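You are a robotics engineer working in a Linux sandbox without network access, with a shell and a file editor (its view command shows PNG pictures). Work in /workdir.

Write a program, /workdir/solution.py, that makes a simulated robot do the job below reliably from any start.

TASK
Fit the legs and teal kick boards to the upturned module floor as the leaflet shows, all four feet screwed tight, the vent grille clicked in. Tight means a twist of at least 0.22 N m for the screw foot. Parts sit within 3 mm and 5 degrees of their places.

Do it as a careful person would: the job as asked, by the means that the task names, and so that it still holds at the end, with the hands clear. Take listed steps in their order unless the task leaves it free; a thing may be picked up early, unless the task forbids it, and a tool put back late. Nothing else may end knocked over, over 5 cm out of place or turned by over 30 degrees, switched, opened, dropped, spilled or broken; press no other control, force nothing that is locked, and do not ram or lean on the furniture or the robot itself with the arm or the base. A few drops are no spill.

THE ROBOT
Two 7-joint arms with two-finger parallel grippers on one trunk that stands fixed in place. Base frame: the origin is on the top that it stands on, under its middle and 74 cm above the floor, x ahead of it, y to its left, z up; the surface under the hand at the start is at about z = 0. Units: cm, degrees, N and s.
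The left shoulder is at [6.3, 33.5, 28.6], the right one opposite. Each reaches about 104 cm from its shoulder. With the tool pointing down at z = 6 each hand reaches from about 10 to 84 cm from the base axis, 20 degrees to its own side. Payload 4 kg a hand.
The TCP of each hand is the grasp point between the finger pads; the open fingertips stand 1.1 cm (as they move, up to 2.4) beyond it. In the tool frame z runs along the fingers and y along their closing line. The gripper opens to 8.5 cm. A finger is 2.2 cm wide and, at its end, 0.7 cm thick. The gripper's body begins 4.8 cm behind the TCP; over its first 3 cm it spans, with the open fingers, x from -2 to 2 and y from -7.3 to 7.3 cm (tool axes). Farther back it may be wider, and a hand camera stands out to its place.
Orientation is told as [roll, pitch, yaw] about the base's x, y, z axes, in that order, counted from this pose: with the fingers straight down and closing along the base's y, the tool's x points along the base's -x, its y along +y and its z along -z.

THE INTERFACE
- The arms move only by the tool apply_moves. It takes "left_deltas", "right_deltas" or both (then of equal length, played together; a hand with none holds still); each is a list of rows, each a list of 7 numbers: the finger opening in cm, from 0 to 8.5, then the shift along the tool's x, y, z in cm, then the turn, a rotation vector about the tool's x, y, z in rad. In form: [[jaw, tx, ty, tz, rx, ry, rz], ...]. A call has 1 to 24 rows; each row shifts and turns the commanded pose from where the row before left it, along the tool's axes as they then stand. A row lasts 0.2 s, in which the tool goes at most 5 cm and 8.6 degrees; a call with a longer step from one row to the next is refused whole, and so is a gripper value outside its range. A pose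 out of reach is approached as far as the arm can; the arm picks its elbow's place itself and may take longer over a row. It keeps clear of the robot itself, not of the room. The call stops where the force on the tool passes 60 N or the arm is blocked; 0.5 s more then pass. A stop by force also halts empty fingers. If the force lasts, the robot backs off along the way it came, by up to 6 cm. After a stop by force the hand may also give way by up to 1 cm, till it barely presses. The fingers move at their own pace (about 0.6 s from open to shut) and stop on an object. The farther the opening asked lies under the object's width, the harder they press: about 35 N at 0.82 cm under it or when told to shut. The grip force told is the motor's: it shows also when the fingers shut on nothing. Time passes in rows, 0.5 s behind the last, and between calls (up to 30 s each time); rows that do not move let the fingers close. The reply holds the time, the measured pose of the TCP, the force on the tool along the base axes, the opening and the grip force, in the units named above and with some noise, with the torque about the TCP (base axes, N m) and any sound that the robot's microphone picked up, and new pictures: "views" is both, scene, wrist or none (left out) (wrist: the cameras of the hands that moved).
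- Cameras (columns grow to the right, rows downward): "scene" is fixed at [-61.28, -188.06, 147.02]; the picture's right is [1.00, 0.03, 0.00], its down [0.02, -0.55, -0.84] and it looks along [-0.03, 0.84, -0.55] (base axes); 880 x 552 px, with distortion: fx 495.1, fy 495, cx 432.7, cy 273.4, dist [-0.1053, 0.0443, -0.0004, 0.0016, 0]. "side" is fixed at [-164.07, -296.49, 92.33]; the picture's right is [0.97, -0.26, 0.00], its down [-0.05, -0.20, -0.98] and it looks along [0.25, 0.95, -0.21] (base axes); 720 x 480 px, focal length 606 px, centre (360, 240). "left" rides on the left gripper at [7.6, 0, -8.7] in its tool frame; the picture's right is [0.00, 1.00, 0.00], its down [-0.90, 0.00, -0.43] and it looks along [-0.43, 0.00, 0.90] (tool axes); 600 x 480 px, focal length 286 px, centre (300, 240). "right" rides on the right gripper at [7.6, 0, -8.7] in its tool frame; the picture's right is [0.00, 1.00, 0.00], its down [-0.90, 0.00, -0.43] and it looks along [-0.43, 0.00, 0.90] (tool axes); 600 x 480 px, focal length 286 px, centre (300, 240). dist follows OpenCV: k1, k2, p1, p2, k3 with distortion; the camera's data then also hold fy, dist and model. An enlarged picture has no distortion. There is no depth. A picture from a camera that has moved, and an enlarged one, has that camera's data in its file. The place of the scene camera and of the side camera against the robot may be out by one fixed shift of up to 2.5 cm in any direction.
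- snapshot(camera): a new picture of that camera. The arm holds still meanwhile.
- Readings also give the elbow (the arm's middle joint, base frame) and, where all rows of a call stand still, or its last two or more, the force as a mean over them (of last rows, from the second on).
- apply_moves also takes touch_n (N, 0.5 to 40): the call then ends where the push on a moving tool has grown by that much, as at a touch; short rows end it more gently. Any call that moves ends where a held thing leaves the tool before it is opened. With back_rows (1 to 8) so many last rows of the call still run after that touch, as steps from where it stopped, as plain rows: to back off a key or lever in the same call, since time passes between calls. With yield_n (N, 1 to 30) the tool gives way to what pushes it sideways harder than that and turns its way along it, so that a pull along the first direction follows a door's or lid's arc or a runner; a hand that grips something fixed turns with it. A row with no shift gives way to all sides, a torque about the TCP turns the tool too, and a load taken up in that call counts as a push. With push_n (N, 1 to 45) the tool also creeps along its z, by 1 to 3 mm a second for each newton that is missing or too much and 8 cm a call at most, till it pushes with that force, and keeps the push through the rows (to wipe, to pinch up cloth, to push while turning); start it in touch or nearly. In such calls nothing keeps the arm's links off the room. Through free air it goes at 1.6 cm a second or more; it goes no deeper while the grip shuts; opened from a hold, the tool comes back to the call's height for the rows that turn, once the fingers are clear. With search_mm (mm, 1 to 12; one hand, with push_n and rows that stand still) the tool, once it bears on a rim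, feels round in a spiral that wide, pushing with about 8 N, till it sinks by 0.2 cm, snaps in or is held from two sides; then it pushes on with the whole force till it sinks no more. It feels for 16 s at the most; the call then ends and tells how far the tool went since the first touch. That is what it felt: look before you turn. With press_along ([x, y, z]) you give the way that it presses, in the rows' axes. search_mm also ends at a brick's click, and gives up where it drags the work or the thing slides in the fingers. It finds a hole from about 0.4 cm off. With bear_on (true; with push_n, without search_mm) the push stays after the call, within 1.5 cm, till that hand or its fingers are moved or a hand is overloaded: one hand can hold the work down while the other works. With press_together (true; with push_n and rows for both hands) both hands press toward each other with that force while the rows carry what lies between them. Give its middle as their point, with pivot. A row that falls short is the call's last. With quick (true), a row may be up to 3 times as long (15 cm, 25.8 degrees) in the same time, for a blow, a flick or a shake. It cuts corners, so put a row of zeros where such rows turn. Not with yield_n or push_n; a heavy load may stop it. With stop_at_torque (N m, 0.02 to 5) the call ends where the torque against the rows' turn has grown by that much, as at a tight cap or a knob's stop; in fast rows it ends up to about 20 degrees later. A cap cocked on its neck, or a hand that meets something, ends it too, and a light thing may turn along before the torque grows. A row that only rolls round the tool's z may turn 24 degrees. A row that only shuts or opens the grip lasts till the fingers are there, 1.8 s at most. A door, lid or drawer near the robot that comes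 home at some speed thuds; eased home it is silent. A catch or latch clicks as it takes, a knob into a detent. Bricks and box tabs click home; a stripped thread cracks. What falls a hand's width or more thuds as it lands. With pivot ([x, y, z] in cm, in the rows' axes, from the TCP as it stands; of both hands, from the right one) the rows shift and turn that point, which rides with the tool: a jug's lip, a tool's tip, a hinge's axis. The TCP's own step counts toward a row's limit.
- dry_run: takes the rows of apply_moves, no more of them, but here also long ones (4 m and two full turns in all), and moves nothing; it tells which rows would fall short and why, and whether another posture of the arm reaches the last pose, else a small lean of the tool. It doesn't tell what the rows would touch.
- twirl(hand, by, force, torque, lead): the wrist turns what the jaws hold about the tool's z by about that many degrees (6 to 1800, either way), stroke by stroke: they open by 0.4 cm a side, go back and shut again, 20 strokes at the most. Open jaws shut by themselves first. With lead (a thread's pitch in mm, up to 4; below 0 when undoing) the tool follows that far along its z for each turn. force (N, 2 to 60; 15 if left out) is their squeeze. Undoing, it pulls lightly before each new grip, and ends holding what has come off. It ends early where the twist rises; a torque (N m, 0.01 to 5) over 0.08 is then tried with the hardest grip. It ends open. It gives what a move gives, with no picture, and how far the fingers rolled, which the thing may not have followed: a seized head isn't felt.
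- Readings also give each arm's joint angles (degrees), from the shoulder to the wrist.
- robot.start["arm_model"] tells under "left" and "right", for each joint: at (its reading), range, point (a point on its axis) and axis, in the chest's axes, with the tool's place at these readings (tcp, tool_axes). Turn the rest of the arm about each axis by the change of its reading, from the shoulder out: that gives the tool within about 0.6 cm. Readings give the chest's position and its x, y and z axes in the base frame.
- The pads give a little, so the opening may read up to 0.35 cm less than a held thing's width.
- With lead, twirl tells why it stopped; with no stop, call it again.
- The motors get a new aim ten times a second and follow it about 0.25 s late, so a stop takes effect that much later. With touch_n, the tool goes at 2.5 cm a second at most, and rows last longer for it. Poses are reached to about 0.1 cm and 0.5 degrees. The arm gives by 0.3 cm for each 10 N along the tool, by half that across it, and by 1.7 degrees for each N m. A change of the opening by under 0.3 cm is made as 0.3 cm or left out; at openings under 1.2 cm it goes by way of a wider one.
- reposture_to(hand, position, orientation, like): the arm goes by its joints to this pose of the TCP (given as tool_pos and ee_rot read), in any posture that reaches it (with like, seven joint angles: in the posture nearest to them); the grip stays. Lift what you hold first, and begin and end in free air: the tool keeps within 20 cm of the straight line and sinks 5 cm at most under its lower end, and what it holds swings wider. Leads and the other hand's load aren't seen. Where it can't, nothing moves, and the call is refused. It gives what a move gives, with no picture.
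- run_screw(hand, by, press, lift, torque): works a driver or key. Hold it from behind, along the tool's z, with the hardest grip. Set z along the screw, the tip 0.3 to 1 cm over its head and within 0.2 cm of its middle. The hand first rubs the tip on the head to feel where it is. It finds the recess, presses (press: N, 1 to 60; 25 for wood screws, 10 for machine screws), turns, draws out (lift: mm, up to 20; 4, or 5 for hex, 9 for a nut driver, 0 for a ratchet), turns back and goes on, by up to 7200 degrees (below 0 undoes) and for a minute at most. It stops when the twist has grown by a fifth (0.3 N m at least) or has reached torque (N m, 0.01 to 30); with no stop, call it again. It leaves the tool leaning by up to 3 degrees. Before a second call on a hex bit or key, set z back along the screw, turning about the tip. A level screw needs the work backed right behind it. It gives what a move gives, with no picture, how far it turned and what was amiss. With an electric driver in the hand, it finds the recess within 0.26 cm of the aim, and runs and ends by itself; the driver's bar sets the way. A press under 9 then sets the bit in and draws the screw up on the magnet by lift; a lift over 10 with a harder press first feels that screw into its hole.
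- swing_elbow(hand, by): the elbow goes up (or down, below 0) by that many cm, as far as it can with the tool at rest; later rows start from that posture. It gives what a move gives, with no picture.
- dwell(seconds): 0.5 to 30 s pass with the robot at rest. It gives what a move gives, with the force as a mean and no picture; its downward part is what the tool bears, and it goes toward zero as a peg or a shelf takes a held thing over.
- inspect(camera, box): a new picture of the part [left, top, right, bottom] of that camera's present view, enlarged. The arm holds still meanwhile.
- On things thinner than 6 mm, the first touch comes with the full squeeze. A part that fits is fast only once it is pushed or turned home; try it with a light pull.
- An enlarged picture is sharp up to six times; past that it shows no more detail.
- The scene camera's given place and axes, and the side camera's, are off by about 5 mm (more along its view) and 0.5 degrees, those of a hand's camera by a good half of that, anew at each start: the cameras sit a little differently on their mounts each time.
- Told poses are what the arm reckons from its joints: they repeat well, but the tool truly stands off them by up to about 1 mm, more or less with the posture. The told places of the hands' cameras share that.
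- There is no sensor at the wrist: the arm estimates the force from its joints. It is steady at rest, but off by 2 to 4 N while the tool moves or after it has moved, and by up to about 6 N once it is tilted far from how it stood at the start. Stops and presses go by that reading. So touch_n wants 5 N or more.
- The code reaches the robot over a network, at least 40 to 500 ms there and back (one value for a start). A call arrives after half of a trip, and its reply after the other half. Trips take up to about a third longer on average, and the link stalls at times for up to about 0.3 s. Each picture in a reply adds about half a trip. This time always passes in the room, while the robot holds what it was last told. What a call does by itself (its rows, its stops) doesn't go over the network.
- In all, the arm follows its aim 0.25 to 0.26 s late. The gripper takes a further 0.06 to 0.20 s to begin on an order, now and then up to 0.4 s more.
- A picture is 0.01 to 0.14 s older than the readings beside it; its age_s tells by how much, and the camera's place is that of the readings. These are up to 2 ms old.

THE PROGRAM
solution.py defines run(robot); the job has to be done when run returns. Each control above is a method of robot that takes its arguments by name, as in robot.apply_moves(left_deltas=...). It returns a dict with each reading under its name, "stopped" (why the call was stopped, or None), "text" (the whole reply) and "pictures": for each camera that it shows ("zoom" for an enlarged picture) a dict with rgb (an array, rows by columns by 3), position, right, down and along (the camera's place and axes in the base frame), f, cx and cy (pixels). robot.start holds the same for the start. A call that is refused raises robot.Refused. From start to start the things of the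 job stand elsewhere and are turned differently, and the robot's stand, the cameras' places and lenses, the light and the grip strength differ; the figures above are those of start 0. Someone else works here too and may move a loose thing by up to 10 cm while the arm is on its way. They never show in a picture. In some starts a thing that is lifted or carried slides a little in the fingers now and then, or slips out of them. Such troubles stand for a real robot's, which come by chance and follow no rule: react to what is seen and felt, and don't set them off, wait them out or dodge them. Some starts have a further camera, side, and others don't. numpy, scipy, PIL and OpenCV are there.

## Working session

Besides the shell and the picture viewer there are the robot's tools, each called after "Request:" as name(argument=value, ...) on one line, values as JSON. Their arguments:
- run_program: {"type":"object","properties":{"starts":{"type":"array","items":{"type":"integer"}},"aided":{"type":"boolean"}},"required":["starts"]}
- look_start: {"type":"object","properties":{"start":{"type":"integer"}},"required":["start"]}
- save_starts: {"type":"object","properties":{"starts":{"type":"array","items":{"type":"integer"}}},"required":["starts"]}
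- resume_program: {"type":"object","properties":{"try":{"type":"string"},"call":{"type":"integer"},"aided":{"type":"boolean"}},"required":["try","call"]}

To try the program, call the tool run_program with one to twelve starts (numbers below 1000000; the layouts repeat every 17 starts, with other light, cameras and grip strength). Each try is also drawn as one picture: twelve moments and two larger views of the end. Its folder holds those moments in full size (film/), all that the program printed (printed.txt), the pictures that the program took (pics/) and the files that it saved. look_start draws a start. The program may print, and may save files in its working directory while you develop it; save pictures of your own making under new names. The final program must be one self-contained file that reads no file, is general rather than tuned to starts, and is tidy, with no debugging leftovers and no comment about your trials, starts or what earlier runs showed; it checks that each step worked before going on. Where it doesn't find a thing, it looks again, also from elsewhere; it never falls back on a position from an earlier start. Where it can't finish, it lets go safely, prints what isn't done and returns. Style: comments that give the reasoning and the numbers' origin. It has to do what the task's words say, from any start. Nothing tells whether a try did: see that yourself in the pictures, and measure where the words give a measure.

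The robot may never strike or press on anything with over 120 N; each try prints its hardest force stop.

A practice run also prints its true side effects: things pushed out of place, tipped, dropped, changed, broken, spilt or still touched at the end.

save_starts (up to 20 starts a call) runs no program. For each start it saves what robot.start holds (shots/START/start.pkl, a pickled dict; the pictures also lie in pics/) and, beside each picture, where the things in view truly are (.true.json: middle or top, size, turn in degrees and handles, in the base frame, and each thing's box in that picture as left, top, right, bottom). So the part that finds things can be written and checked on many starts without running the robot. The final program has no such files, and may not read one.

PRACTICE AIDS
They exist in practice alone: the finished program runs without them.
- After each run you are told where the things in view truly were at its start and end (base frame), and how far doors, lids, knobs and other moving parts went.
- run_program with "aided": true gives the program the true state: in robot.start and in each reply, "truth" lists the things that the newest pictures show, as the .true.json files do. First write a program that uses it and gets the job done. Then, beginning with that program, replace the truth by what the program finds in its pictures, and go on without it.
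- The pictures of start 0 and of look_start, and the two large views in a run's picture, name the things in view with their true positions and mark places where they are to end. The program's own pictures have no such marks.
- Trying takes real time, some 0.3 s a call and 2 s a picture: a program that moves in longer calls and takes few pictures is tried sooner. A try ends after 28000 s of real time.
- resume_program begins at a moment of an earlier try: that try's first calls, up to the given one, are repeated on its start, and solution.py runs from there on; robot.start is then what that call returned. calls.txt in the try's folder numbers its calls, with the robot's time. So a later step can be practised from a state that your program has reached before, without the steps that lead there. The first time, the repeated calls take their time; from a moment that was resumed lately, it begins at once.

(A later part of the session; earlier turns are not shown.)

```bash
cd /workdir && ls && wc -l src/*.py && cat src/a_geom.py src/b_parts.py
```

```text
dev
pics
runs
shots
solution.py
src
src_old1
src_old2
src_old3
src_old4
src_old5
start0
summ.py
  183 src/a_geom.py
  126 src/b_parts.py
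  417 src/c_view.py
  187 src/d_arm.py
   65 src/e_grips.py
  324 src/f_cell.py
  194 src/g_lookout.py
  315 src/h_job.py
 1811 total
from contextlib import suppress
from functools import lru_cache
from itertools import islice, product

import cv2
import numpy as np
from numpy.linalg import inv, norm
from scipy.spatial.transform import Rotation

# ------------------------------------------------------------------------------- poses
# A pose is a 4 x 4 matrix, or a stack of them. Units are cm and degrees.

X, Y, Z = np.eye(3)
DOWN = np.diag([-1.0, 1, -1, 1])  # the tool at roll = pitch = yaw = 0


def pose(move=(0, 0, 0), turn=(0, 0, 0)):
    """The pose with this translation and this rotation vector (degrees)."""
    move, turn = np.broadcast_arrays(np.asarray(move, float), np.asarray(turn, float))
    T = np.tile(np.eye(4), move.shape[:-1] + (1, 1))
    T[..., :3, :3] = Rotation.from_rotvec(np.radians(turn).reshape(-1, 3)).as_matrix().reshape(move.shape + (3,))
    T[..., :3, 3] = move
    return T


def spin(axis, angle):
    return pose(turn=np.multiply.outer(angle, axis))


def apply(T, points):
    return points @ np.swapaxes(T[..., :3, :3], -1, -2) + T[..., None, :3, 3]


def turn_of(T):
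    return np.degrees(Rotation.from_matrix(T[..., :3, :3]).as_rotvec())


def gap(A, B):
    """Distance and angle between two poses."""
    D = inv(A) @ B
    return norm(D[..., :3, 3], axis=-1), norm(turn_of(D), axis=-1)


def pointing(position, z):
    """A pose at this position whose z axis runs along z."""
    axis = np.cross(Z, z) + 1e-9 * X
    return pose(position, axis / norm(axis) * np.degrees(np.arccos(z[2] / norm(z))))


def grid(*axes):
    return np.array(list(product(*axes)), float)


def steps(half, step):
    """Evenly spaced values from -half to half, at most a step apart."""
    return np.linspace(-half, half, int(np.ceil(2 * half / step)) + 1)


# ------------------------------------------------------------------------------ solids
# Every thing, the robot included, is a few boxes and tubes. The same solids serve to
# predict edges in a picture, to tell what hides what, and to keep the hands clear.

WOOD, TEAL, BLACK, GREY, OTHER = range(5)
BOX = -1.0  # in place of a tube's bore


class Solids:
    def __init__(self, T, half, bore, colour):
        self.T, self.half, self.bore, self.colour = T, half, bore, colour

    def __add__(self, other):
        return Solids(*map(np.concatenate, zip(vars(self).values(), vars(other).values())))

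    def __getitem__(self, which):
        return Solids(*(field[which] for field in vars(self).values()))

    def __iter__(self):
        return zip(*vars(self).values())

    def moved(self, T):
        return Solids(T @ self.T, self.half, self.bore, self.colour)

    def grown(self, by):
        return Solids(self.T, self.half + by, self.bore, self.colour)

    def local(self, points):
        """The points in each solid's frame: axes by solids by points."""
        axes = self.T[:, :3, :3].transpose(2, 0, 1)
        return axes @ points.T - (axes * self.T[:, :3, 3]).sum(axis=2, keepdims=True)

    def distance(self, points):
        """Signed distance, solids by points. Bores count as filled."""
        q, tube = np.abs(self.local(points)), self.bore >= 0
        q[0, tube] = np.hypot(q[0, tube], q[1, tube])
        q[1, tube] = -1e3
        q -= self.half.T[..., None]
        return norm(np.maximum(q, 0), axis=0) + np.minimum(q.max(axis=0), 0)

    def hide(self, points, eye):
        """Which points are hidden from the eye. The solids are shrunk by a hair, so that
        they don't hide the points on their own surface."""
        start = self.local(points)
        ray = self.local(eye[None]) - start + 1e-9
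        half = self.half.T[..., None] - 0.03
        a, b = (-half - start) / ray, (half - start) / ray
        enter, leave = np.minimum(a, b).max(axis=0, initial=0), np.maximum(a, b).min(axis=0, initial=1)
        # Of the rays that cross a tube's box, only those count that pass through its wall.
        solid, point = hit = np.nonzero(enter < leave)
        start, ray, bore = start[:2, solid, point], ray[:2, solid, point], self.bore[solid]
        nearest = np.clip(-(start * ray).sum(axis=0) / (ray * ray).sum(axis=0), enter[hit], leave[hit])
        r_in, r_near, r_out = (np.hypot(*(start + t * ray)) for t in (enter[hit], nearest, leave[hit]))
        in_wall = (r_near < half[0, solid, 0]) & (np.maximum(r_in, r_out) > bore + 0.03 * (bore > 0))
        return np.isin(np.arange(len(points)), point[(bore < 0) | in_wall])

    def corners(self):
        """For each solid, points whose convex hull it is."""
        a = np.radians(np.arange(32) * 22.5)
        tube = np.c_[np.cos(a), np.sin(a), np.repeat([-1, 1], 16)]
        box = np.tile(grid((-1, 1), (-1, 1), (-1, 1)), (4, 1))
        return apply(self.T, np.where(self.bore[:, None, None] < 0, box, tube) * self.half[:, None])

    def skin(self, step):
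        """Points all over the surface."""
        points = []
        for T, half, bore, _ in self:
            p = grid(*(steps(h, step) / h for h in half))
            p = p[np.abs(p).max(axis=1) > 0.999]
            if bore >= 0:
                p[:, :2] /= np.maximum(norm(p[:, :2], axis=1), 1)[:, None]
            points.append(apply(T, p * half))
        return np.vstack(points)


def box(x, y, z, colour=OTHER):
    """A box from its ranges along the axes; a single number is a range about zero."""
    ends = np.array([(-r, r) if np.isscalar(r) else sorted(r) for r in (x, y, z)], float)
    return Solids(pose(ends.mean(axis=1))[None], np.diff(ends).T / 2, np.array([BOX]), np.array([colour]))


def tube(x, y, z, radius, colour=OTHER, bore=0.0):
    solid = box((x - radius, x + radius), (y - radius, y + radius), z, colour)
    solid.bore[0] = bore
    return solid


def link(a, b, radius, width=None):
    """A round bar from a to b, or with a width (half, along x) a flat one."""
    a, b = np.asarray(a, float), np.asarray(b, float)
    length = (-radius, norm(b - a) + radius)
    solid = tube(0, 0, length, radius) if width is None else box(width, radius, length)
    return solid.moved(pointing(a, b - a))


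def join(solids):
    solids = list(solids)
    return sum(solids[1:], solids[0])


def fingertip(opening):
    """How far the tips stand beyond the TCP: they swing on 5.7 cm links, from 1.1 cm when
    open to 2.4 cm when shut."""
    return np.sqrt(5.7 ** 2 - (opening / 2 - 0.5) ** 2) - 3.25


@lru_cache(None)
def gripper(opening):
    """The hand in its tool frame. Pads, reach and camera are as told; the linkage and the
    wrist were measured in pictures from the other hand."""
    h, tip = opening / 2, fingertip(opening)
    crank = (0, 6.2 - 0.7 * (1 - h / 4.25) ** 2, -6.4 - 2.3 * h / 4.25)
    finger = (box(1.1, (h, h + 0.7), (tip - 3.8, tip))
              + box(1.0, (h + 0.3, h + 1.5), (tip - 4.5, tip - 1.3))
              + box(1.4, (h + 0.2, h + 3.0), (tip - 5.7, tip - 3.5))
              + link((0, 1.3, -7.8), (0, h + 0.85, tip - 4.5), 0.65, 1.95)
              + link((0, h + 2.6, tip - 5.1), crank, 0.8, 1.1)
              + link((0, 3.1, -8.4), crank, 1.0, 1.5))
    return (finger + finger.moved(spin(Z, 180))
            + box(2.0, 3.5, (-8, -5.5))         # palm
            + box(3.7, 4.2, (-14, -6.6))
            + box((-6.0, 0), 1.8, (-13, -9))    # plug
            + box((3, 9.6), 1.5, (-12, -8))     # camera
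            + box((3, 7.8), 4.8, (-18.5, -14))  # sensor bar
            + tube(0, 0, (-35, -14), 4.7))      # wrist


# ------------------------------------------------------------------------------- parts
# Sizes were measured by fitting these models to pictures. A part's frame stands on the
# middle of its underside as it is fitted, with x along its length.

FLOOR_TOP = 1.8
STUDS = grid((-5.8, 5.8), (-9.5, 9.5))
STUD_TOP = 8.5
EDGE_STEP = 0.35  # spacing of the points that stand for an edge


def segment(a, b):
    """Rows of [point, direction] along a straight edge."""
    a, b = np.asarray(a, float), np.asarray(b, float)
    n = max(1, int(norm(b - a) / EDGE_STEP))
    return np.c_[np.linspace(a, b, 2 * n + 1)[1::2], np.tile((b - a) / norm(b - a), (n, 1))]


def circle(radius, z):
    a = np.linspace(0, 2 * np.pi, max(10, int(2 * np.pi * radius / EDGE_STEP)), endpoint=False)
    return np.c_[radius * np.cos(a), radius * np.sin(a), z + 0 * a, -np.sin(a), np.cos(a), 0 * a]


def moved_edges(T, edges):
    return np.c_[apply(T, edges[:, :3]), edges[:, 3:] @ T[:3, :3].T]


def spread_out(points, count):
    """So many of the points, each as far as can be from those before it."""
    chosen = points[:1]
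    while len(chosen) < count:
        chosen = np.vstack([chosen, points[norm(points[:, None] - chosen, axis=2).min(axis=1).argmax()]])
    return chosen


class Kind:
    """What is known of a kind of part: its solids, its edges, the poses it can rest in on
    a level top (given as tilts about x, the usual ones first), and the turns that leave it
    looking the same."""

    def __init__(self, name, solids, rests=(0,), usual=1, symmetry=1, marks=()):
        self.name, self.solids, self.colour, self.usual = name, solids, solids.colour[0], usual
        self.symmetry, self.round = spin(Z, np.arange(symmetry) * 360 / symmetry), symmetry > 2
        self.skin = solids.skin(1.0)
        self.middle = (self.skin.min(axis=0) + self.skin.max(axis=0)) / 2 * Z
        self.dots = spread_out(solids[solids.colour == self.colour].grown(-0.12).skin(0.6), 50)  # where it shows its colour
        # The middle line of each ring, and the half turns that leave the body where it is.
        self.rings = np.vstack([np.empty((0, 3))] + [apply(T, circle(1.55, 0)[:, :3]) for T, _, bore, _ in solids if bore > 1])
        self.flips = pose(self.middle) @ pose(turn=180 * np.array([0 * X, X, Y, Z])[:2 if self.round else 4]) @ pose(-self.middle)
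        self.reach = self.dots[:, 0].max()  # half its length
        self.rests = [self.grounded(spin(X, tilt), 0.0) for tilt in rests]
        edges = list(marks)
        for i, (T, half, bore, _) in enumerate(solids):
            if bore < 0:
                ends = grid((-1, 1), (-1, 1), (-1, 1))
                own = [segment(a * half, b * half) for a, b in product(ends, ends) if sorted(b - a) == [0, 0, 2]]
            else:
                own = [circle(r, z) for r in (half[0], bore) if r > 0 for z in (-half[2], half[2])]
            own = moved_edges(T, np.vstack(own))
            seam = np.delete(solids.distance(own[:, :3]), i, axis=0).min(axis=0, initial=1) < 0.01
            edges.append(own[~seam])
        self.fixed_edges = np.vstack(edges)

    def grounded(self, T, height):
        return pose((height - apply(T, self.skin)[:, 2].min()) * Z) @ T

    def edges(self, eye):
        """The edges, with the outlines that the tubes show to this eye."""
        edges = [self.fixed_edges]
        for T, (radius, _, half), _, _ in self.solids[(self.solids.bore >= 0) & (self.solids.half[:, 2] > 0.5)]:
            x, y, _ = apply(inv(T), eye[None])[0]
            for side in (-1, 1):
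                a = np.arctan2(y, x) + side * np.arccos(min(1, radius / np.hypot(x, y)))
                foot = radius * np.array([np.cos(a), np.sin(a), 0])
                edges.append(moved_edges(T, segment(foot - half * Z, foot + half * Z)))
        return np.vstack(edges)


def rings(spacing, offset, z):
    """A board's two rings, on stems from its inner face."""
    return join(tube(x, offset, z, 1.73, BLACK, 1.38) + box((x - 0.6, x + 0.6), (0.6, offset - 1.5), z, BLACK)
                for x in (-spacing, spacing))


# The grille's faces each show three by four dark slots.
SLOTS = [segment((x + dx, y, z + dz), (x + ex, y, z + ez))
         for x, y, z in grid((-3.23, 0, 3.23), (-0.9, 0.9), 1.95 + 0.68 * (np.arange(4) - 1.5))
         for dx, dz, ex, ez in ((-1.25, -0.185, 1.25, -0.185), (-1.25, 0.185, 1.25, 0.185),
                                (-1.44, -0.1, -1.44, 0.1), (1.44, -0.1, 1.44, 0.1))]
# Held upright it is seen lengthwise, and only the ends of its top tell where it sits. They
# count several times over, or the long edges would outvote them.
ENDS = [segment((x, -0.55, 3.9), (x, 0.55, 3.9)) for x in (-4.95, 4.95)] * 10

UPRIGHT = np.eye(4)
FLOOR = Kind('floor', box(10, 14, (0, FLOOR_TOP), WOOD) + join(tube(x, y, (FLOOR_TOP, STUD_TOP), 0.39) for x, y in STUDS))
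LEG = Kind('leg', tube(0, 0, (0.45, 5.6), 1.29, BLACK, 0.45) + tube(0, 0, (0, 0.45), 2.1, BLACK, 0.45),
           rests=(0, 99, 180), symmetry=24, marks=[circle(1.29, 0.45)])
# A foot's rim is fluted, between radii of 2.04 and 2.2.
FOOT = Kind('foot', tube(0, 0, (0.6, 2.1), 2.12, GREY) + tube(0, 0, (0, 0.6), 1.6, GREY, 0.4),
            rests=(0, 180, 90), symmetry=24, marks=[circle(1.6, 0.6)])
SHORT = Kind('short board', box(8.5, 0.6, (0, 5.8), TEAL) + rings(5.8, 3.9, (1.2, 1.9)),
             rests=(0, 90, -13, -142, 180))
LONG = Kind('long board', box(5, 0.6, (0, 2.35), TEAL) + box((-14, -5), 0.6, (0, 5.8), TEAL)
            + box((5, 14), 0.6, (0, 5.8), TEAL) + rings(9.5, 3.5, (2.7, 3.4)), rests=(0, 90, -30, -153, 180))
GRILLE = Kind('grille', box(4.95, 0.65, (0.45, 3.9), GREY)
              + box(5.5, (0.65, 0.9), (0, 3.9), GREY) + box(5.5, (-0.9, -0.65), (0, 3.9), GREY),
              rests=(90, 0, 180), usual=2, symmetry=2, marks=SLOTS + ENDS)
GRILLE_FLIP = pose(3.9 * Z, 180 * Y)  # top and bottom swapped
# The leaflet stands like a tent; its printed side faces -x.
LEAFLET = Kind('leaflet', join(link((0, y, 0), (0, 0, 26.5), 0.05, 21) for y in (9.65, -9.65)).moved(spin(Z, 90)))
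KIT = {LEG: 4, SHORT: 2, LONG: 1, FOOT: 4, GRILLE: 1}  # in the leaflet's order


class Part:
    def __init__(self, kind, T):
        self.kind, self.T = kind, T
        self.doubtful = False  # whether it wants a closer look before it is taken

    @property
    def solids(self):
        return self.kind.solids.moved(self.T)

    @property
    def middle(self):
        return apply(self.T, self.kind.middle[None])[0]
```

```bash
cd /workdir && cat src/c_view.py
```

```text
# ---------------------------------------------------------------------------- pictures

CAMERA = np.array([7.65, 0, -8.65])  # in the tool frame, as told


class View:
    """One picture from a hand's camera, with the robot as it stood."""

    def __init__(self, arm, picture, robot_solids):
        self.arm = arm
        u, _, vt = np.linalg.svd(np.array([picture['right'], picture['down'], picture['along']]).T)
        # The place comes from the tool's reading, so that what is seen and what is
        # commanded share one frame.
        self.told = pose(apply(arm.T, CAMERA[None])[0])
        self.told[:3, :3] = u @ vt
        self.f, self.centre = picture['f'], np.array([picture['cx'], picture['cy']]) - 0.5
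        self.image = cv2.GaussianBlur(np.asarray(picture['rgb'], np.float32), (0, 0), 0.8)
        self.size = np.array(self.image.shape[1::-1])
        self.robot_solids = robot_solids[robot_solids.distance(self.eye[None])[:, 0] > 0.5]  # all but the camera itself
        self.free = ~self.mask(self.robot_solids, 4)
        # Ratios of colours hardly change with light and shade. In log(red / blue) the bench
        # lies about 0.5 above all that is black, grey or white, whatever the colour cast,
        # and in log(green / red) teal lies about 0.45 above them.
        red, green, blue = np.moveaxis(np.log(self.image + 6), 2, 0)
        self.warm = red - blue
        if arm.warmth is None:
            arm.warmth = np.percentile(self.warm[self.free & (self.warm > 0.28)], 40)
        self.thing = np.clip((arm.warmth - 0.12 - self.warm) / 0.16, 0, 1)
        self.teal = np.clip((green - red - 0.1) / 0.15, 0, 1)
        self.plain = self.thing * (1 - self.teal)
        # A board that mirrors the lamp turns white, over twice as bright as the wood.
        self.grey = self.image.mean(axis=2)
        glare = self.thing * (self.grey > 1.8 * np.average(self.grey, weights=1.001 - self.thing))
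        self.fields = {TEAL: np.maximum(self.teal, glare), BLACK: self.plain * (1 - glare), GREY: self.plain}

    @property
    def camera(self):
        return self.told @ self.arm.mount

    @property
    def eye(self):
        return self.camera[:3, 3]

    def pixels(self, points):
        q = apply(inv(self.camera), points)
        return q[..., :2] / np.maximum(q[..., 2:], 0.05) * self.f + self.centre

    def cast(self, pixels, height):
        """Where the rays through these pixels meet a level plane."""
        rays = np.c_[(pixels - self.centre) / self.f, np.ones(len(pixels))] @ self.camera[:3, :3].T
        return self.eye + rays * (height - self.eye[2]) / np.minimum(rays[:, 2:], -1e-3)

    def shows(self, pixels, border=4):
        return ((pixels > border) & (pixels < self.size - 1 - border)).all(axis=-1)

    def mask(self, solids, widen=0):
        """The pixels that these solids cover. Rings are left open."""
        mask = np.zeros(self.size[::-1], np.uint8)
        for corners, bore in zip(solids.corners(), solids.bore):
            depth = apply(inv(self.camera), corners)[:, 2]
            front, back = corners[depth > 1], corners[depth <= 1]
            if len(front) == 0:
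                continue
            share = ((depth[depth > 1, None] - 1) / (depth[depth > 1, None] - depth[None, depth <= 1]))[..., None]
            cut = (front[:, None] + share * (back[None] - front[:, None])).reshape(-1, 3)
            outline = np.round(16 * self.pixels(np.vstack([front, cut]))).astype(np.int32)
            if bore > 1 and len(back) == 0:
                width = max(1, int(0.8 * self.f / depth.mean()))
                cv2.polylines(mask, [(outline[:16] + outline[16:]) // 2], True, 1, width, shift=4)
            else:
                cv2.fillConvexPoly(mask, cv2.convexHull(outline), 1, shift=4)
        return widened(mask, widen)


def lookup(field, pixels):
    x, y = np.moveaxis(np.rint(pixels).astype(int), -1, 0)
    return field[np.clip(y, 0, field.shape[0] - 1), np.clip(x, 0, field.shape[1] - 1)]


def widened(mask, by):
    """The mask grown by so many pixels, or shrunk if below zero."""
    kernel = cv2.getStructuringElement(cv2.MORPH_ELLIPSE, (2 * abs(by) + 1,) * 2)
    return (cv2.dilate if by > 0 else cv2.erode)(mask.astype(np.uint8), kernel) > 0


# ----------------------------------------------------------------------- fitting edges

TRIALS = np.vstack([np.zeros(6), np.random.default_rng(0).uniform(-1, 1, (2500, 6))])


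class Edges:
    """The edges of a part that one view should show, and the contrast found across them."""

    def __init__(self, part, view, screens):
        edges = moved_edges(part.T, part.kind.edges(apply(inv(part.T), view.eye[None])[0]))
        edges = edges[view.shows(view.pixels(edges[:, :3]))]
        keep = ~join([part.solids, view.robot_solids, *screens]).hide(edges[:, :3], view.eye)
        self.view, self.points, self.pixels = view, edges[keep, :3], view.pixels(edges[keep, :3])
        along = view.pixels(self.points + EDGE_STEP * edges[keep, 3:]) - self.pixels
        length = norm(along, axis=1) + 1e-9
        self.along = along / length[:, None]
        self.across = self.along[:, ::-1] * [-1, 1]
        self.weight = np.minimum(length / 5, 1)  # points closer than 5 px tell the same
        # How many pixels an edge shifts across itself for each cm that its point moves.
        depth = apply(inv(view.camera), self.points)[:, 2:]
        slope = np.c_[self.across * view.f, -(self.across * (self.pixels - view.centre)).sum(axis=1)] / depth
        self.slope = slope @ view.camera[:3, :3].T

    def shifts(self, frame):
        """Pixels per cm along, and per degree about, the axes of this frame."""
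        R = frame[:3, :3]
        return np.c_[self.slope @ R, np.radians(np.cross(self.points - frame[:3, 3], self.slope)) @ R]

    def contrast(self, offsets):
        """The change of colour per pixel at these evenly spaced offsets across each edge."""
        at = self.pixels[:, None] + offsets[:, None] * self.across[:, None]
        colours = [sum(cv2.remap(self.view.image, np.float32(at + (side * self.across + t * self.along)[:, None]), None,
                                 cv2.INTER_LINEAR, borderMode=cv2.BORDER_REPLICATE) for t in (-1.5, 0, 1.5)) / 3
                   for side in (-0.5, 0.5)]
        return norm(colours[1] - colours[0], axis=2)

    def nearest(self, reach):
        """The offset of the best edge within reach, and how far to trust it (0 to 1)."""
        offsets = steps(reach + 0.5, 0.5)
        c = self.contrast(offsets)
        peaks = c[:, 1:-1] * (c[:, 1:-1] >= c[:, 2:]) * (c[:, 1:-1] > c[:, :-2])
        j = (peaks * np.exp(-(offsets[1:-1] / reach) ** 2)).argmax(axis=1)
        before, top, after = (c[np.arange(len(c)), j + k] for k in range(3))
        between = 0.5 * (before - after) / np.minimum(before - 2 * top + after, -1e-6)
        # Grain and noise give up to 2 grey levels per pixel.
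        return (offsets[j + 1] + np.clip(between, -1, 1) * (offsets[1] - offsets[0]),
                np.clip((peaks.max(axis=1) > 0) * (top - 2) / 8, 0, 1))


def seen_edges(parts, views, screens):
    found = (Edges(part, view, [*screens, *(p.solids for p in parts if p is not part)])
             for part in parts for view in views)
    return [edges for edges in found if len(edges.points) > 3]


def fit(parts, views, play, axes=UPRIGHT, screens=(), calibrate=False):
    """Moves the parts, as one rigid body, to where their edges lie on those in the views.
    play tells how far they may be off: cm along and degrees about the given axes. With
    calibrate, the cameras' mounts are fitted too. Returns the share of edges that match."""
    play = np.maximum(np.array(play, float), 0.004)
    frame = pose(np.mean([part.middle for part in parts], axis=0))
    frame[:3, :3] = axes[:3, :3]
    arms = list({view.arm.name: view.arm for view in views}.values()) if calibrate else []

    def move(twist):
        D = frame @ pose(twist[:3], twist[3:6]) @ inv(frame)
        for part in parts:
            part.T = D @ part.T
        for k, arm in enumerate(arms, 1):
            arm.mount = arm.mount @ pose(*twist[6 * k:6 * k + 6].reshape(2, 3))

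    # First try many poses, in a shrinking range: following the nearest edge would lock on
    # to a parallel one.
    total, span = np.zeros(6 + 6 * len(arms)), play
    for _ in range(0 if calibrate else 3):
        score, widest = np.zeros(len(TRIALS)), 0
        for edges in seen_edges(parts, views, screens):
            shifts = edges.shifts(frame) @ (TRIALS * span).T
            reach = int(min(np.abs(shifts).max(), 80)) + 2
            c = edges.contrast(np.arange(-reach, reach + 1.0))
            c = cv2.GaussianBlur(c / (c + 8), (0, 1), max(0.7, reach / 14))
            index = np.clip(np.rint(shifts).astype(int) + reach, 0, 2 * reach)
            score += edges.weight @ np.take_along_axis(c, index, axis=1)
            widest = max(widest, reach)
        twist = span * TRIALS[(score * (1 - 0.03 * (TRIALS ** 2).mean(axis=1))).argmax()]
        move(np.r_[twist, total[6:] * 0])
        total[:6] += twist
        span = span / 3
        if widest < 12:
            break

    # Then least squares, with outliers weighted down. The mounts are off by about 3 mm and 0.3 degrees.
    spread = np.r_[play / 2, [0.3] * 6 * len(arms)]
    match = 0.0
    for reach in (7, 5, 3, 2, 2) if calibrate else (3, 2, 2):
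        found = seen_edges(parts, views, screens)
        if not found:
            return 0.0
        J = np.vstack([np.hstack([e.shifts(frame)] + [-e.shifts(e.view.camera) * (e.view.arm is arm) for arm in arms])
                       for e in found])
        offsets, trust = np.hstack([e.nearest(reach) for e in found])
        weight = np.hstack([e.weight for e in found])
        twist = np.zeros(len(total))
        for _ in range(5):
            w = weight * trust / (1 + ((offsets - J @ twist) / (0.3 * reach)) ** 2)
            twist = np.linalg.solve(J.T * w @ J + np.diag(spread ** -2), J.T @ (w * offsets) - total / spread ** 2)
        move(twist)
        total += twist
        match = np.average((np.abs(offsets - J @ twist) < 1) * (trust > 0.15), weights=weight)
    return match


def evidence(part, views, screens):
    """How much of the part's edges is found within 2 px, the depth of a foot's flutes. Unlike
    a share, this does not favour a pose that hides the faint edges."""
    found = ((edges.weight, *edges.nearest(3)) for edges in seen_edges([part], views, screens))
    return sum(weight @ ((np.abs(offsets) < 2) & (trust > 0.15)) for weight, offsets, trust in found)


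# ---------------------------------------------------------------------- finding things

def cover(poses, points, views, fields, signs=1.0):
    """For each pose, how well the points fall on the views' fields. Points with a negative
    sign should miss them. Views count as far as they show the points."""
    total, count = np.zeros(len(poses)), np.full(len(poses), len(points) / 4)
    moved = apply(poses, points)
    for view, field in zip(views, fields):
        pixels = view.pixels(moved)
        valid = view.shows(pixels) & lookup(view.free, pixels)
        total += (lookup(field, pixels) * valid * signs).sum(axis=1)
        count += valid.sum(axis=1)
    return total / count


def best_cover(poses, *what):
    scores = cover(poses, *what)
    return poses[scores.argmax()], scores.max()


def level_poses(x, y, yaw):
    trials = grid(x, y, [0], [0], [0], yaw)
    return pose(trials[:, :3], trials[:, 3:])


def find_floor(views):
    """The floor is a smooth panel with a sharp outline, lying about square before the robot."""
    outline = FLOOR.fixed_edges[np.isclose(FLOOR.fixed_edges[:, 2], FLOOR_TOP), :3][::5]
    fields = []
    for view in views:
        slope = norm(np.dstack(np.gradient(view.image, axis=(0, 1))), axis=2)
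        fields.append(cv2.GaussianBlur(slope / (slope + 6), (0, 0), 2.5))
    T, _ = best_cover(level_poses(32 + steps(10, 0.7), steps(40, 0.7), steps(6, 3)),
                      np.vstack([outline, outline * [0.82, 0.87, 1]]), views, fields, np.repeat([1, -1], len(outline)))
    floor = Part(FLOOR, T)
    # One view at a time, since the cameras are not calibrated yet.
    if max(fit([Part(FLOOR, T)], [view], (1, 1, 0.4, 1, 1, 3)) * (share_seen(floor, view) > 0.6) for view in views) > 0.5:
        return floor


def find_leaflet(floor, views):
    """The leaflet's white margin, against the wood before and beside it."""
    def border(inset):
        rise = np.linspace(0.08, 0.6, 10)
        low = [(-9.65 + 0.34 * inset if inset > 0 else -9.65 + inset, y, max(0, inset)) for y in steps(20, 2)]
        return np.array(low + [(-9.65 * (1 - t), side * (21 - inset), 26.5 * t) for t in rise for side in (-1, 1)])
    T, score = best_cover(level_poses(60 + steps(10, 0.7), floor.T[1, 3] + steps(20, 0.7), steps(12, 2)),
                          np.vstack([border(0.7), border(-0.7)]), views,
                          [cv2.GaussianBlur(view.plain, (0, 0), 3) for view in views], np.repeat([1, -1], len(border(1))))
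    if score > 0.2:
        return Part(LEAFLET, T)


def share_seen(part, view, screens=()):
    points = apply(part.T, part.kind.skin[::5])
    pixels = view.pixels(points)
    seen = view.shows(pixels) & lookup(view.free, pixels)
    return (seen & ~join(screens).hide(points, view.eye) if screens else seen).mean()


def backing(part, view, screens):
    """How well the part's silhouette is filled by its colour and not overrun by it: about 0.9
    where it is there, 0 where not."""
    own = part.solids
    body = view.mask(own[own.colour == part.kind.colour])
    px = max(1, round(0.12 * view.f / norm(part.middle - view.eye)))  # 1.2 mm, in pixels
    inside = widened(body, -px) & view.free
    around = widened(body, 5 * px) & ~view.mask(own, 2 * px) & view.free & ~view.mask(join(screens), 3)
    field = view.fields[part.kind.colour]
    filled = field if part.kind.colour != TEAL else np.maximum(field, view.mask(own[own.colour != TEAL]) * view.thing)
    return (filled[inside].mean() if inside.any() else 0) - (field[around].mean() if around.any() else 0)


def ring_shares(part, views, screens):
    """How much of a board's rings should be seen and shows black, and how much doesn't."""
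    points, own = apply(part.T, part.kind.rings), part.solids
    shares = np.zeros(2)
    for view in views if len(points) else ():
        pixels = view.pixels(points)
        seen = view.shows(pixels) & ~join([own[own.colour == TEAL], view.robot_solids, *screens]).hide(points, view.eye)
        black = widened(view.fields[BLACK] > 0.5, 1)
        shares += [(seen & lookup(field, pixels)).mean() / len(views) for field in (black, ~black)]
    return shares


def off_shade(part, views, screens):
    """Whether a board lacks its rings, a leg is too light, or another part too dark. Legs show
    about half the brightness of the wood about them, feet nearly one and a half times it."""
    if part.kind.colour == TEAL:
        black, other = ring_shares(part, views, screens)
        return other > 0.1 + 0.7 * black

    def brightness(view):
        body = view.mask(part.solids) & view.free
        wood = widened(body, 14) & (view.thing < 0.2)
        return np.median(view.grey[body]) / np.median(view.grey[wood]) if body.any() and wood.any() else 0.8
    light = np.median([brightness(view) for view in views])
    return light > 1 if part.kind is LEG else light < 0.65


def likeness(part, views, screens, play=(1, 1, 0, 0, 0, 8)):
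    """Fits a part to the views, as a rule along a level top, and tells how well it explains them (0 to 1)."""
    match = fit([part], views, play, screens=screens)
    return 0.6 * np.median([backing(part, view, screens) for view in views]) + 0.4 * match - 0.3 * off_shade(part, views, screens)


def support(floor, kind, spot):
    """The height at which a part rests there: on the floor's panel, in the rack's slots or on the bench."""
    x, y, _ = apply(inv(floor.T), spot[None])[0]
    if abs(x) < 10 and abs(y) < 14:
        return FLOOR_TOP
    return 0.5 if kind.colour == TEAL and abs(x - 2) < 4 and 17 < y < 40.5 else 0.0


def resting(kind, rests, spot, floor, views, screens):
    """Yields the part in each of these rests, where its silhouette fits best near the spot,
    with the views that show it."""
    reach = 1.3 + 0.3 * kind.reach
    shifts = steps(reach, max(0.6, reach / 6))
    for rest in rests:
        centred = pose(support(floor, kind, spot) * Z - Part(kind, rest).middle * [1, 1, 0]) @ rest
        near = sorted((v for v in views if share_seen(Part(kind, pose(spot * [1, 1, 0]) @ centred), v, screens) > 0.5),
                      key=lambda v: norm(v.eye - spot))[:5]
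        turns = [0] if kind.round and abs(rest[2, 2]) > 0.99 else np.arange(0, 360, 10)
        T, score = best_cover(level_poses(spot[0] + shifts, spot[1] + shifts, turns) @ centred, kind.dots, near,
                              [cv2.GaussianBlur(v.fields[kind.colour], (0, 0), 2) for v in near])
        if score > 0.4:
            # The silhouette hardly tells a part from the same turned end for end; its edges do.
            about = pose(Part(kind, T).middle)
            T = kind.grounded(T, support(floor, kind, about[:3, 3]))
            for turn in (0, 180) if len(turns) > 1 and kind is not GRILLE else (0,):
                yield Part(kind, about @ spin(Z, turn) @ inv(about) @ T), near


def identify(kinds, spot, floor, views, screens):
    """The part of one of these kinds, lying as it usually does, that best explains what the
    views show near this spot; or None."""
    found = [(likeness(part, near, screens), part) for kind in kinds
             for part, near in resting(kind, kind.rests[:kind.usual], spot, floor, views, screens)]
    score, part = max(found, key=lambda pair: pair[0], default=(0, None))
    return part if score > 0.68 else None


def tumbled(kind, spot, views, screens, chance, count=400):
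    """The part in six quite different attitudes, each where its silhouette fits the views: it
    should lie on the pixels of its colour near the spot, and leave none of them over. Many poses
    drawn at random climb side by side, in ever smaller steps."""
    known, fields, samples = join(screens), [], []
    for view in views:
        neutral, field = view.mask(known[known.colour != WOOD], 2), view.fields[kind.colour]
        fields.append(cv2.GaussianBlur(np.where(neutral, 0.7, np.maximum(field, 0.7 * view.thing)), (0, 0), 2))
        pixels = np.argwhere(widened((field > 0.5) & view.free & ~neutral, -2))[:, ::-1]
        pixels = pixels[norm(view.cast(pixels, spot[2]) - spot, axis=1) < kind.reach + 4]
        if len(pixels):
            samples.append((view, spread_out(pixels[::5], 24)))

    def explained(T):
        points = apply(T, dots)
        score = 2 * cover(T, dots, views, fields) + np.minimum(points[..., 2].min(axis=1), 0)
        for view, pixels in samples:
            x, y = np.float32(view.pixels(points).T[:, :, None] - pixels.T[:, None, :, None])
            near = (0.3 + 0.12 * kind.reach) * view.f / norm(spot - view.eye)  # about the dots' spacing
            score += (1 / (1 + (x * x + y * y).min(axis=0) / near ** 2)).mean(axis=0) / len(samples)
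        return score

    T = pose(spot * [1, 1, 0] + chance.uniform((-3, -3, 1), (3, 3, 8), (count, 3)), chance.normal(size=(count, 3)) * 120)
    dots, score = kind.dots - kind.middle, np.zeros(count)
    levers = np.sqrt(dots.var(axis=0).sum() - dots.var(axis=0))  # about each axis
    for step in np.geomspace(2, 0.1, 100):
        shift, turn = step * chance.normal(size=(2, count, 3)) * (chance.random((2, count, 3)) < 0.4)
        trial = T @ pose(shift, np.degrees(turn / levers))
        scores = explained(trial)
        T[scores > score], score = trial[scores > score], np.maximum(score, scores)
    T, parts = T[np.argsort(-score)], []
    while len(T) and len(parts) < 6:
        parts.append(Part(kind, T[0] @ pose(-kind.middle)))
        axes = [2] if kind.round else [0, 1, 2]
        T = T[(np.abs((T[:, :3, axes] * T[:1, :3, axes]).sum(axis=1)) < np.cos(np.radians(15))).any(axis=1)]
    return parts


def recognise(kind, spot, floor, views, screens, chance):
    """The part near this spot, however it lies, from close views of it from several sides; or None.
    It lies in a plain rest unless another attitude fits clearly better."""
    def judged(part, play, odds):
        fit([part], views, play, screens=screens)
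        like = likeness(part, views, screens, np.multiply(play, 0.4))
        black, other = ring_shares(part, views, screens)
        sunk = apply(part.T, kind.skin)[:, 2].min() < -0.4
        return odds * like ** 3 * (1 + 0.5 * (black - other)) * (1 - 0.5 * sunk) * evidence(part, views, screens), like, part

    anyhow = 0.7, 0.7, 0.7, 12, 12, 12
    found = sorted((judged(part, anyhow, 1) for part in tumbled(kind, spot, views, screens, chance)), key=lambda guess: -guess[0])
    # A silhouette leaves open which end is which, and which face.
    found += [judged(Part(kind, part.T @ flip), anyhow, 1) for _, _, part in found[:3] for flip in kind.flips[1:]]
    found += [judged(part, (1, 1, 0, 0, 0, 8), 1.2) for part, _ in resting(kind, kind.rests, found[0][2].middle, floor, views, screens)]
    _, like, part = max(found, key=lambda guess: guess[0])
    return part if like > 0.6 else None


def blobs(view, bench, known):
    """What the view shows on the bench besides wood and the known solids: for each patch of a
    part's size, whether it is teal, and the pixel at its middle."""
    unknown = view.free & view.mask(bench, -3) & ~view.mask(known[known.colour != WOOD], 4)
    for teal, field in ((True, view.teal), (False, view.plain)):
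        patches = cv2.morphologyEx(np.uint8((field > 0.5) & unknown), cv2.MORPH_OPEN, np.ones((5, 5)))
        _, _, stats, middles = cv2.connectedComponentsWithStats(patches)
        for area, middle in zip(stats[1:, cv2.CC_STAT_AREA], middles[1:]):
            q = apply(inv(view.camera), view.cast(middle[None], 2))[0]
            if 6 < area * (q[2] / view.f) ** 2 * q[2] / norm(q) < (220 if teal else 90):
                yield teal, middle
```

```bash
cd /workdir && cat src/d_arm.py src/e_grips.py
```

```text
# -------------------------------------------------------------------------------- arms

OPEN = 8.5  # the fingers' widest opening


class Setback(Exception):
    """A step did not work out and may be tried again. With a spot, a part went missing there."""

    def __init__(self, why, spot=None):
        super().__init__(why)
        self.spot = spot


class Arm:
    """One arm. The robot picks the elbow's place itself, so plans are made for the plain
    elbow-up posture, in which the arm has six joints and one solution for each pose."""

    # Joint ranges as told, for base, shoulder, elbow, forearm roll, wrist bend, wrist roll.
    # The wrist bend is kept on one side of straight, and short of where the camera comes
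    # near the forearm. The base keeps from turning backward, which would wind up the arm.
    LOW = np.array([-125, -120, 8, -170, -1, -172])
    HIGH = np.array([125, 120, 143, 170, 105, 172])
    ROW = 4.6, 8.0  # a little under the longest row allowed

    def __init__(self, robot, name, readings):
        self.robot, self.name, self.readings = robot, name, readings
        model = robot.start['arm_model'][name]
        points = np.array(model['point']) + robot.start['chest position']
        self.shoulder = np.r_[points[0, :2], points[1, 2]]
        self.upper, self.fore = norm(points[3] - points[1]), norm(points[5] - points[3])
        self.hand = norm(np.array(model['tcp']) - model['point'][5])
        self.base_sign = np.sign(model['axis'][0][2])
        self.roll_sign = np.sign(np.dot(model['axis'][6], model['tool_axes'][2]))
        self.jaw = OPEN
        self.mount = UPRIGHT  # how the camera really sits, against its told place
        self.warmth = None  # of the bench's colour, as this camera sees it
        self.heard = ''  # the sounds during its moves
        self.load = self.grip = None  # the part in the hand, and how it is held

    def reading(self, name):
        return np.array(self.readings[f'{self.name}_{name}'])

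    @property
    def T(self):
        turn = Rotation.from_euler('xyz', self.reading('ee_rot'), degrees=True)
        return pose(self.reading('tool_pos'), turn.as_rotvec(degrees=True)) @ DOWN

    @property
    def width(self):
        return float(self.reading('grip_width'))

    @property
    def winding(self):
        """How far the upper arm is rolled, which in the planned posture it is not."""
        return abs(self.reading('joint angles')[2])

    def joints(self, T):
        w = T[..., :3, 3] - self.hand * T[..., :3, 2] - self.shoulder
        bend = np.arccos(np.clip(((w * w).sum(axis=-1) - self.upper ** 2 - self.fore ** 2)
                                 / (2 * self.upper * self.fore), -1, 1))
        heading = np.arctan2(w[..., 1], w[..., 0])
        rise = (np.arctan2(np.hypot(w[..., 0], w[..., 1]), w[..., 2])
                - np.arctan2(self.fore * np.sin(bend), self.upper + self.fore * np.cos(bend)))
        W = spin(Y, -np.degrees(rise + bend)) @ spin(Z, -np.degrees(heading)) @ T @ spin(Z, 180)
        return np.degrees(np.stack([heading, rise, bend, np.arctan2(W[..., 1, 2], W[..., 0, 2]),
                                    np.arccos(np.clip(W[..., 2, 2], -1, 1)),
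                                    np.arctan2(W[..., 2, 1], -W[..., 2, 0])], axis=-1))

    def frames(self, q):
        """The poses of elbow and tool at these joint angles."""
        q = np.moveaxis(q, -1, 0)
        elbow = pose(self.shoulder) @ spin(Z, q[0]) @ spin(Y, q[1]) @ pose(self.upper * Z) @ spin(Y, q[2])
        return elbow, (elbow @ pose(self.fore * Z) @ spin(Z, q[3]) @ spin(Y, q[4]) @ spin(Z, q[5] + 180)
                       @ pose(self.hand * Z))

    def strain(self, T):
        """0 for a comfortable pose, rising to about 1 at a joint's limit, infinite beyond."""
        q = self.joints(T)
        room = np.minimum(q - self.LOW, self.HIGH - q)
        tight = np.maximum(0, 1 - room / [35, 20, 12, 60, 15, 30]) ** 2
        return np.where(room.min(axis=-1) > 0, tight.sum(axis=-1), np.inf)

    def posture(self):
        """The present joint angles, with the wrist roll on the side where it really is."""
        q = self.joints(self.T)
        q[5] += 360 * np.round((self.roll_sign * self.reading('joint angles')[6] - q[5]) / 360)
        return q

    def sweep(self, a, b, rows=1.0):
        """The tool's poses, so many rows apart, as the joints go evenly from a to b."""
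        fine = self.frames(np.linspace(a, b, 21))[1]
        n = max(1, int(np.ceil(20 / rows * (np.array(gap(fine[:-1], fine[1:])).T / self.ROW).max())))
        return self.frames(np.linspace(a, b, n + 1))[1][1:]

    def limbs(self, T=None):
        """Base, upper arm and forearm as they stand now, or would with the tool at T.
        The tubes are 9 cm thick."""
        elbow = self.reading('elbow') if T is None else self.frames(self.joints(T))[0][:3, 3]
        wrist = apply(self.T if T is None else T, -self.hand * Z[None])[0]
        return (tube(*self.shoulder[:2], (0, self.shoulder[2] + 5), 5.2)
                + link(self.shoulder, elbow, 5.2) + link(elbow, wrist, 4.8))

    def body(self, T=None):
        opening = round(min(self.width, OPEN), 1)
        return self.limbs(T) + gripper(opening).moved(self.T if T is None else T)

    def call(self, method, **arguments):
        try:
            reply = getattr(self.robot, method)(**arguments)
        except self.robot.Refused as refusal:
            raise Setback(f'the robot refused a move ({refusal})')
        self.readings.update(reply)
        self.heard += str(reply.get('heard', ''))
        if self.load:
            self.load.T = self.T @ self.grip.hold
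            if self.jaw == 0 and self.width < self.grip.width - 0.6:
                part, self.load = self.load, None
                raise Setback(f'the {part.kind.name} slipped out of the fingers', part.middle)
        return reply

    def play(self, moves, **options):
        """Runs moves, given as poses in the tool frame, and tells why they were stopped."""
        rows = [[self.jaw, *D[:3, 3].tolist(), *np.radians(turn_of(D)).tolist()] for D in moves]
        return self.call('apply_moves', **{self.name + '_deltas': rows}, **options)

    def follow(self, path, **options):
        """Goes along poses that lie a row apart. Returns why it was stopped, or None."""
        for i in range(0, len(path), 24):
            poses = np.concatenate([self.T[None], path[i:i + 24]])
            if (np.array(gap(poses[0], poses[1])) > (4.95, 8.55)).any():
                return 'off its path'
            stopped = self.play(inv(poses[:-1]) @ poses[1:], **options)['stopped']
            if stopped:
                return stopped

    def line(self, goal, step=ROW[0], **options):
        """Goes straight to the goal, in rows of at most this length."""
        start = self.T
        D = inv(start) @ goal
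        n = max(1, int(np.ceil(max(np.array(gap(start, goal)) / (step, self.ROW[1])))))
        share = np.arange(1, n + 1)[:, None] / n
        return self.follow(start @ pose(share * D[:3, 3], share * turn_of(D)), **options)

    def settle(self, goal):
        """One move ends up to 1 mm off; a correction or two bring that to 0.4 mm."""
        for _ in range(3):
            if (np.array(gap(self.T, goal)) < (0.04, 0.3)).all():
                break
            self.line(goal)

    def unwind(self):
        """Brings the arm back to the planned posture. The first and third joints can be wound
        against each other till one runs into its end; with the upper arm about upright they
        share an axis, and unwind with the tool nearly at rest."""
        q = self.posture()
        if self.winding > 50 and abs(q[1]) < 13 and self.T[2, 3] > 28:
            like = np.insert(q * [self.base_sign, 1, 1, 0, 1, self.roll_sign], 2, 0)
            with suppress(Setback):
                self.call('reposture_to', hand=self.name, position=self.reading('tool_pos').tolist(),
                          orientation=self.reading('ee_rot').tolist(), like=like.tolist())
        if norm(self.limbs().T[1, :3, 3] - self.limbs(self.T).T[1, :3, 3]) > 5:
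            self.call('swing_elbow', hand=self.name, by=20)

    def set_jaw(self, opening):
        self.jaw = opening
        self.play([UPRIGHT])

    def close(self, part, grip):
        """Shuts the fingers on the part. They read up to 0.35 cm less than its width."""
        self.set_jaw(0.0)
        if not -0.45 < self.width - grip.width < 0.25:
            self.set_jaw(grip.opening)
            return False
        self.load, self.grip = part, grip
        return True

    def release(self):
        self.load = None
        self.set_jaw(self.grip.opening)

    def back_off(self, by):
        self.line(self.T @ pose(-by * Z))

    def rise(self, by):
        self.line(pose(by * Z) @ self.T)


# ------------------------------------------------------------------------------- grips

class Grip:
    """A way to hold a part: the tool's pose in the part's frame, the part's width between
    the pads, and a cost that ranks the grips."""

    def __init__(self, T, width, cost=0.0):
        self.T, self.hold, self.width, self.cost = T, inv(T), width, cost
        self.opening = width + 2.0


def grips(kind, points, approaches, closing, width, bite, leans, cost=0.0):
    """Grips on these points of a part. The hand comes along an approach, leaning about its
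    closing line, and the fingertips' deepest corner reaches by bite past the point."""
    found = []
    for point, approach, side, lean in product(points, approaches, (1,) if kind.round and not closing[2] else (1, -1), leans):
        y = side * closing
        z = spin(y, lean)[:3, :3] @ approach
        reach = (bite - 1.1 * abs(np.sin(np.radians(lean)))) / np.cos(np.radians(lean))
        T = pose(point + (reach - fingertip(width)) * z)
        T[:3, :3] = np.c_[np.cross(y, z), y, z]
        if gripper(width + 0.2).distance(apply(inv(T), kind.skin)).min() > 0:
            found.append(Grip(T, width, cost + abs(lean) / 40 + (lean / 45) ** 2 + 0.03 * abs(point[0])))
    return found


def leans(most):
    return np.arange(-most, most + 1, 15)


# The first grips of each kind are those that fit it. The others take a part that lies on
# its side or its head; their bite leaves the fingertips 2.5 mm above the bench. The boards'
# last ones are on a ring, for one that has fallen into a gap.
GRIPS = {
    LEG: grips(LEG, [(0, 0, 3.8)], [-Z, Z], Y, 2.58, 1.2, leans(45))
    + grips(LEG, [(0, 0, 3.0), (0, 0, 2.0)], [X], Y, 2.58, 1.2, leans(45), 0.3),
    FOOT: grips(FOOT, [(0, 0, 1.4)], [-Z], Y, 4.2, 0.7, leans(30))
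    + grips(FOOT, [(0, 0, 1.4)], [Z], Y, 4.2, 0.45, leans(30))
    + grips(FOOT, [(0, 0, 1.4)], [X], Y, 4.2, 1.2, leans(45), 0.3)
    + grips(FOOT, [(0, 0, 1.05)], [X], Z, 2.1, 0.8, [0], 1),
    SHORT: grips(SHORT, grid((0, -1.5, 1.5), [0], [4.4]), [-Z], Y, 1.2, 1.2, leans(30))
    + grips(SHORT, grid((0, -2.5, 2.5), [0], [1.4]), [Z], Y, 1.2, 1.2, leans(30))
    + grips(SHORT, grid((0, -2.5, 2.5, -7, 7), [0], [2.9]), [Y, -Y], Z, 5.8, 0.35, leans(30))
    + grips(SHORT, grid((-5.8, 5.8), [3.9], [1.55]), [-Y], Z, 0.7, 2.0, leans(30), 2),
    LONG: grips(LONG, grid((0, -1.5, 1.5), [0], [1.6]), [-Z], Y, 1.2, 0.7, leans(30))
    + grips(LONG, grid((-6.3, 6.3), [0], [4.4]), [-Z], Y, 1.2, 1.2, leans(30), 1.5)
    + grips(LONG, grid((0, -3, 3), [0], [1.2]), [Z], Y, 1.2, 0.8, leans(30))
    + grips(LONG, grid((0, -3, 3), [0], [1.17]), [Y, -Y], Z, 2.35, 0.35, leans(30))
    + grips(LONG, grid((-9.5, 9.5), [3.5], [3.05]), [-Y], Z, 0.7, 2.0, leans(30), 2),
    GRILLE: grips(GRILLE, grid((0, -0.8, 0.8), [0], [2.5]), [-Z], Y, 1.8, 1.3, leans(15))
    + grips(GRILLE, grid((0, -3.7, 3.7), [0], [1.4]), [Z], Y, 1.8, 1.3, leans(30))
    + grips(GRILLE, grid((0, -3.7, 3.7), [0], [1.95]), [Y, -Y], Z, 3.9, 0.65, leans(30)),
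}

# The leaflet's places, in the floor's frame: the long board closes the side marked FRONT.
# With each goes the height above it from which on the part slides over a stud or into the notch.
PLACES = {
    LEG: ([pose((x, y, FLOOR_TOP)) for x, y in STUDS], 6.7),
    SHORT: ([pose((0, -13.4, FLOOR_TOP)), pose((0, 13.4, FLOOR_TOP), 180 * Z)], 5.5),
    LONG: ([pose((-9.3, 0, FLOOR_TOP), -90 * Z)], 5.8),
    FOOT: ([pose((x, y, 7.4)) for x, y in STUDS], 1.1),
    GRILLE: ([pose((-9.3, 0, 3.7), -90 * Z)], 3.9),
}
```

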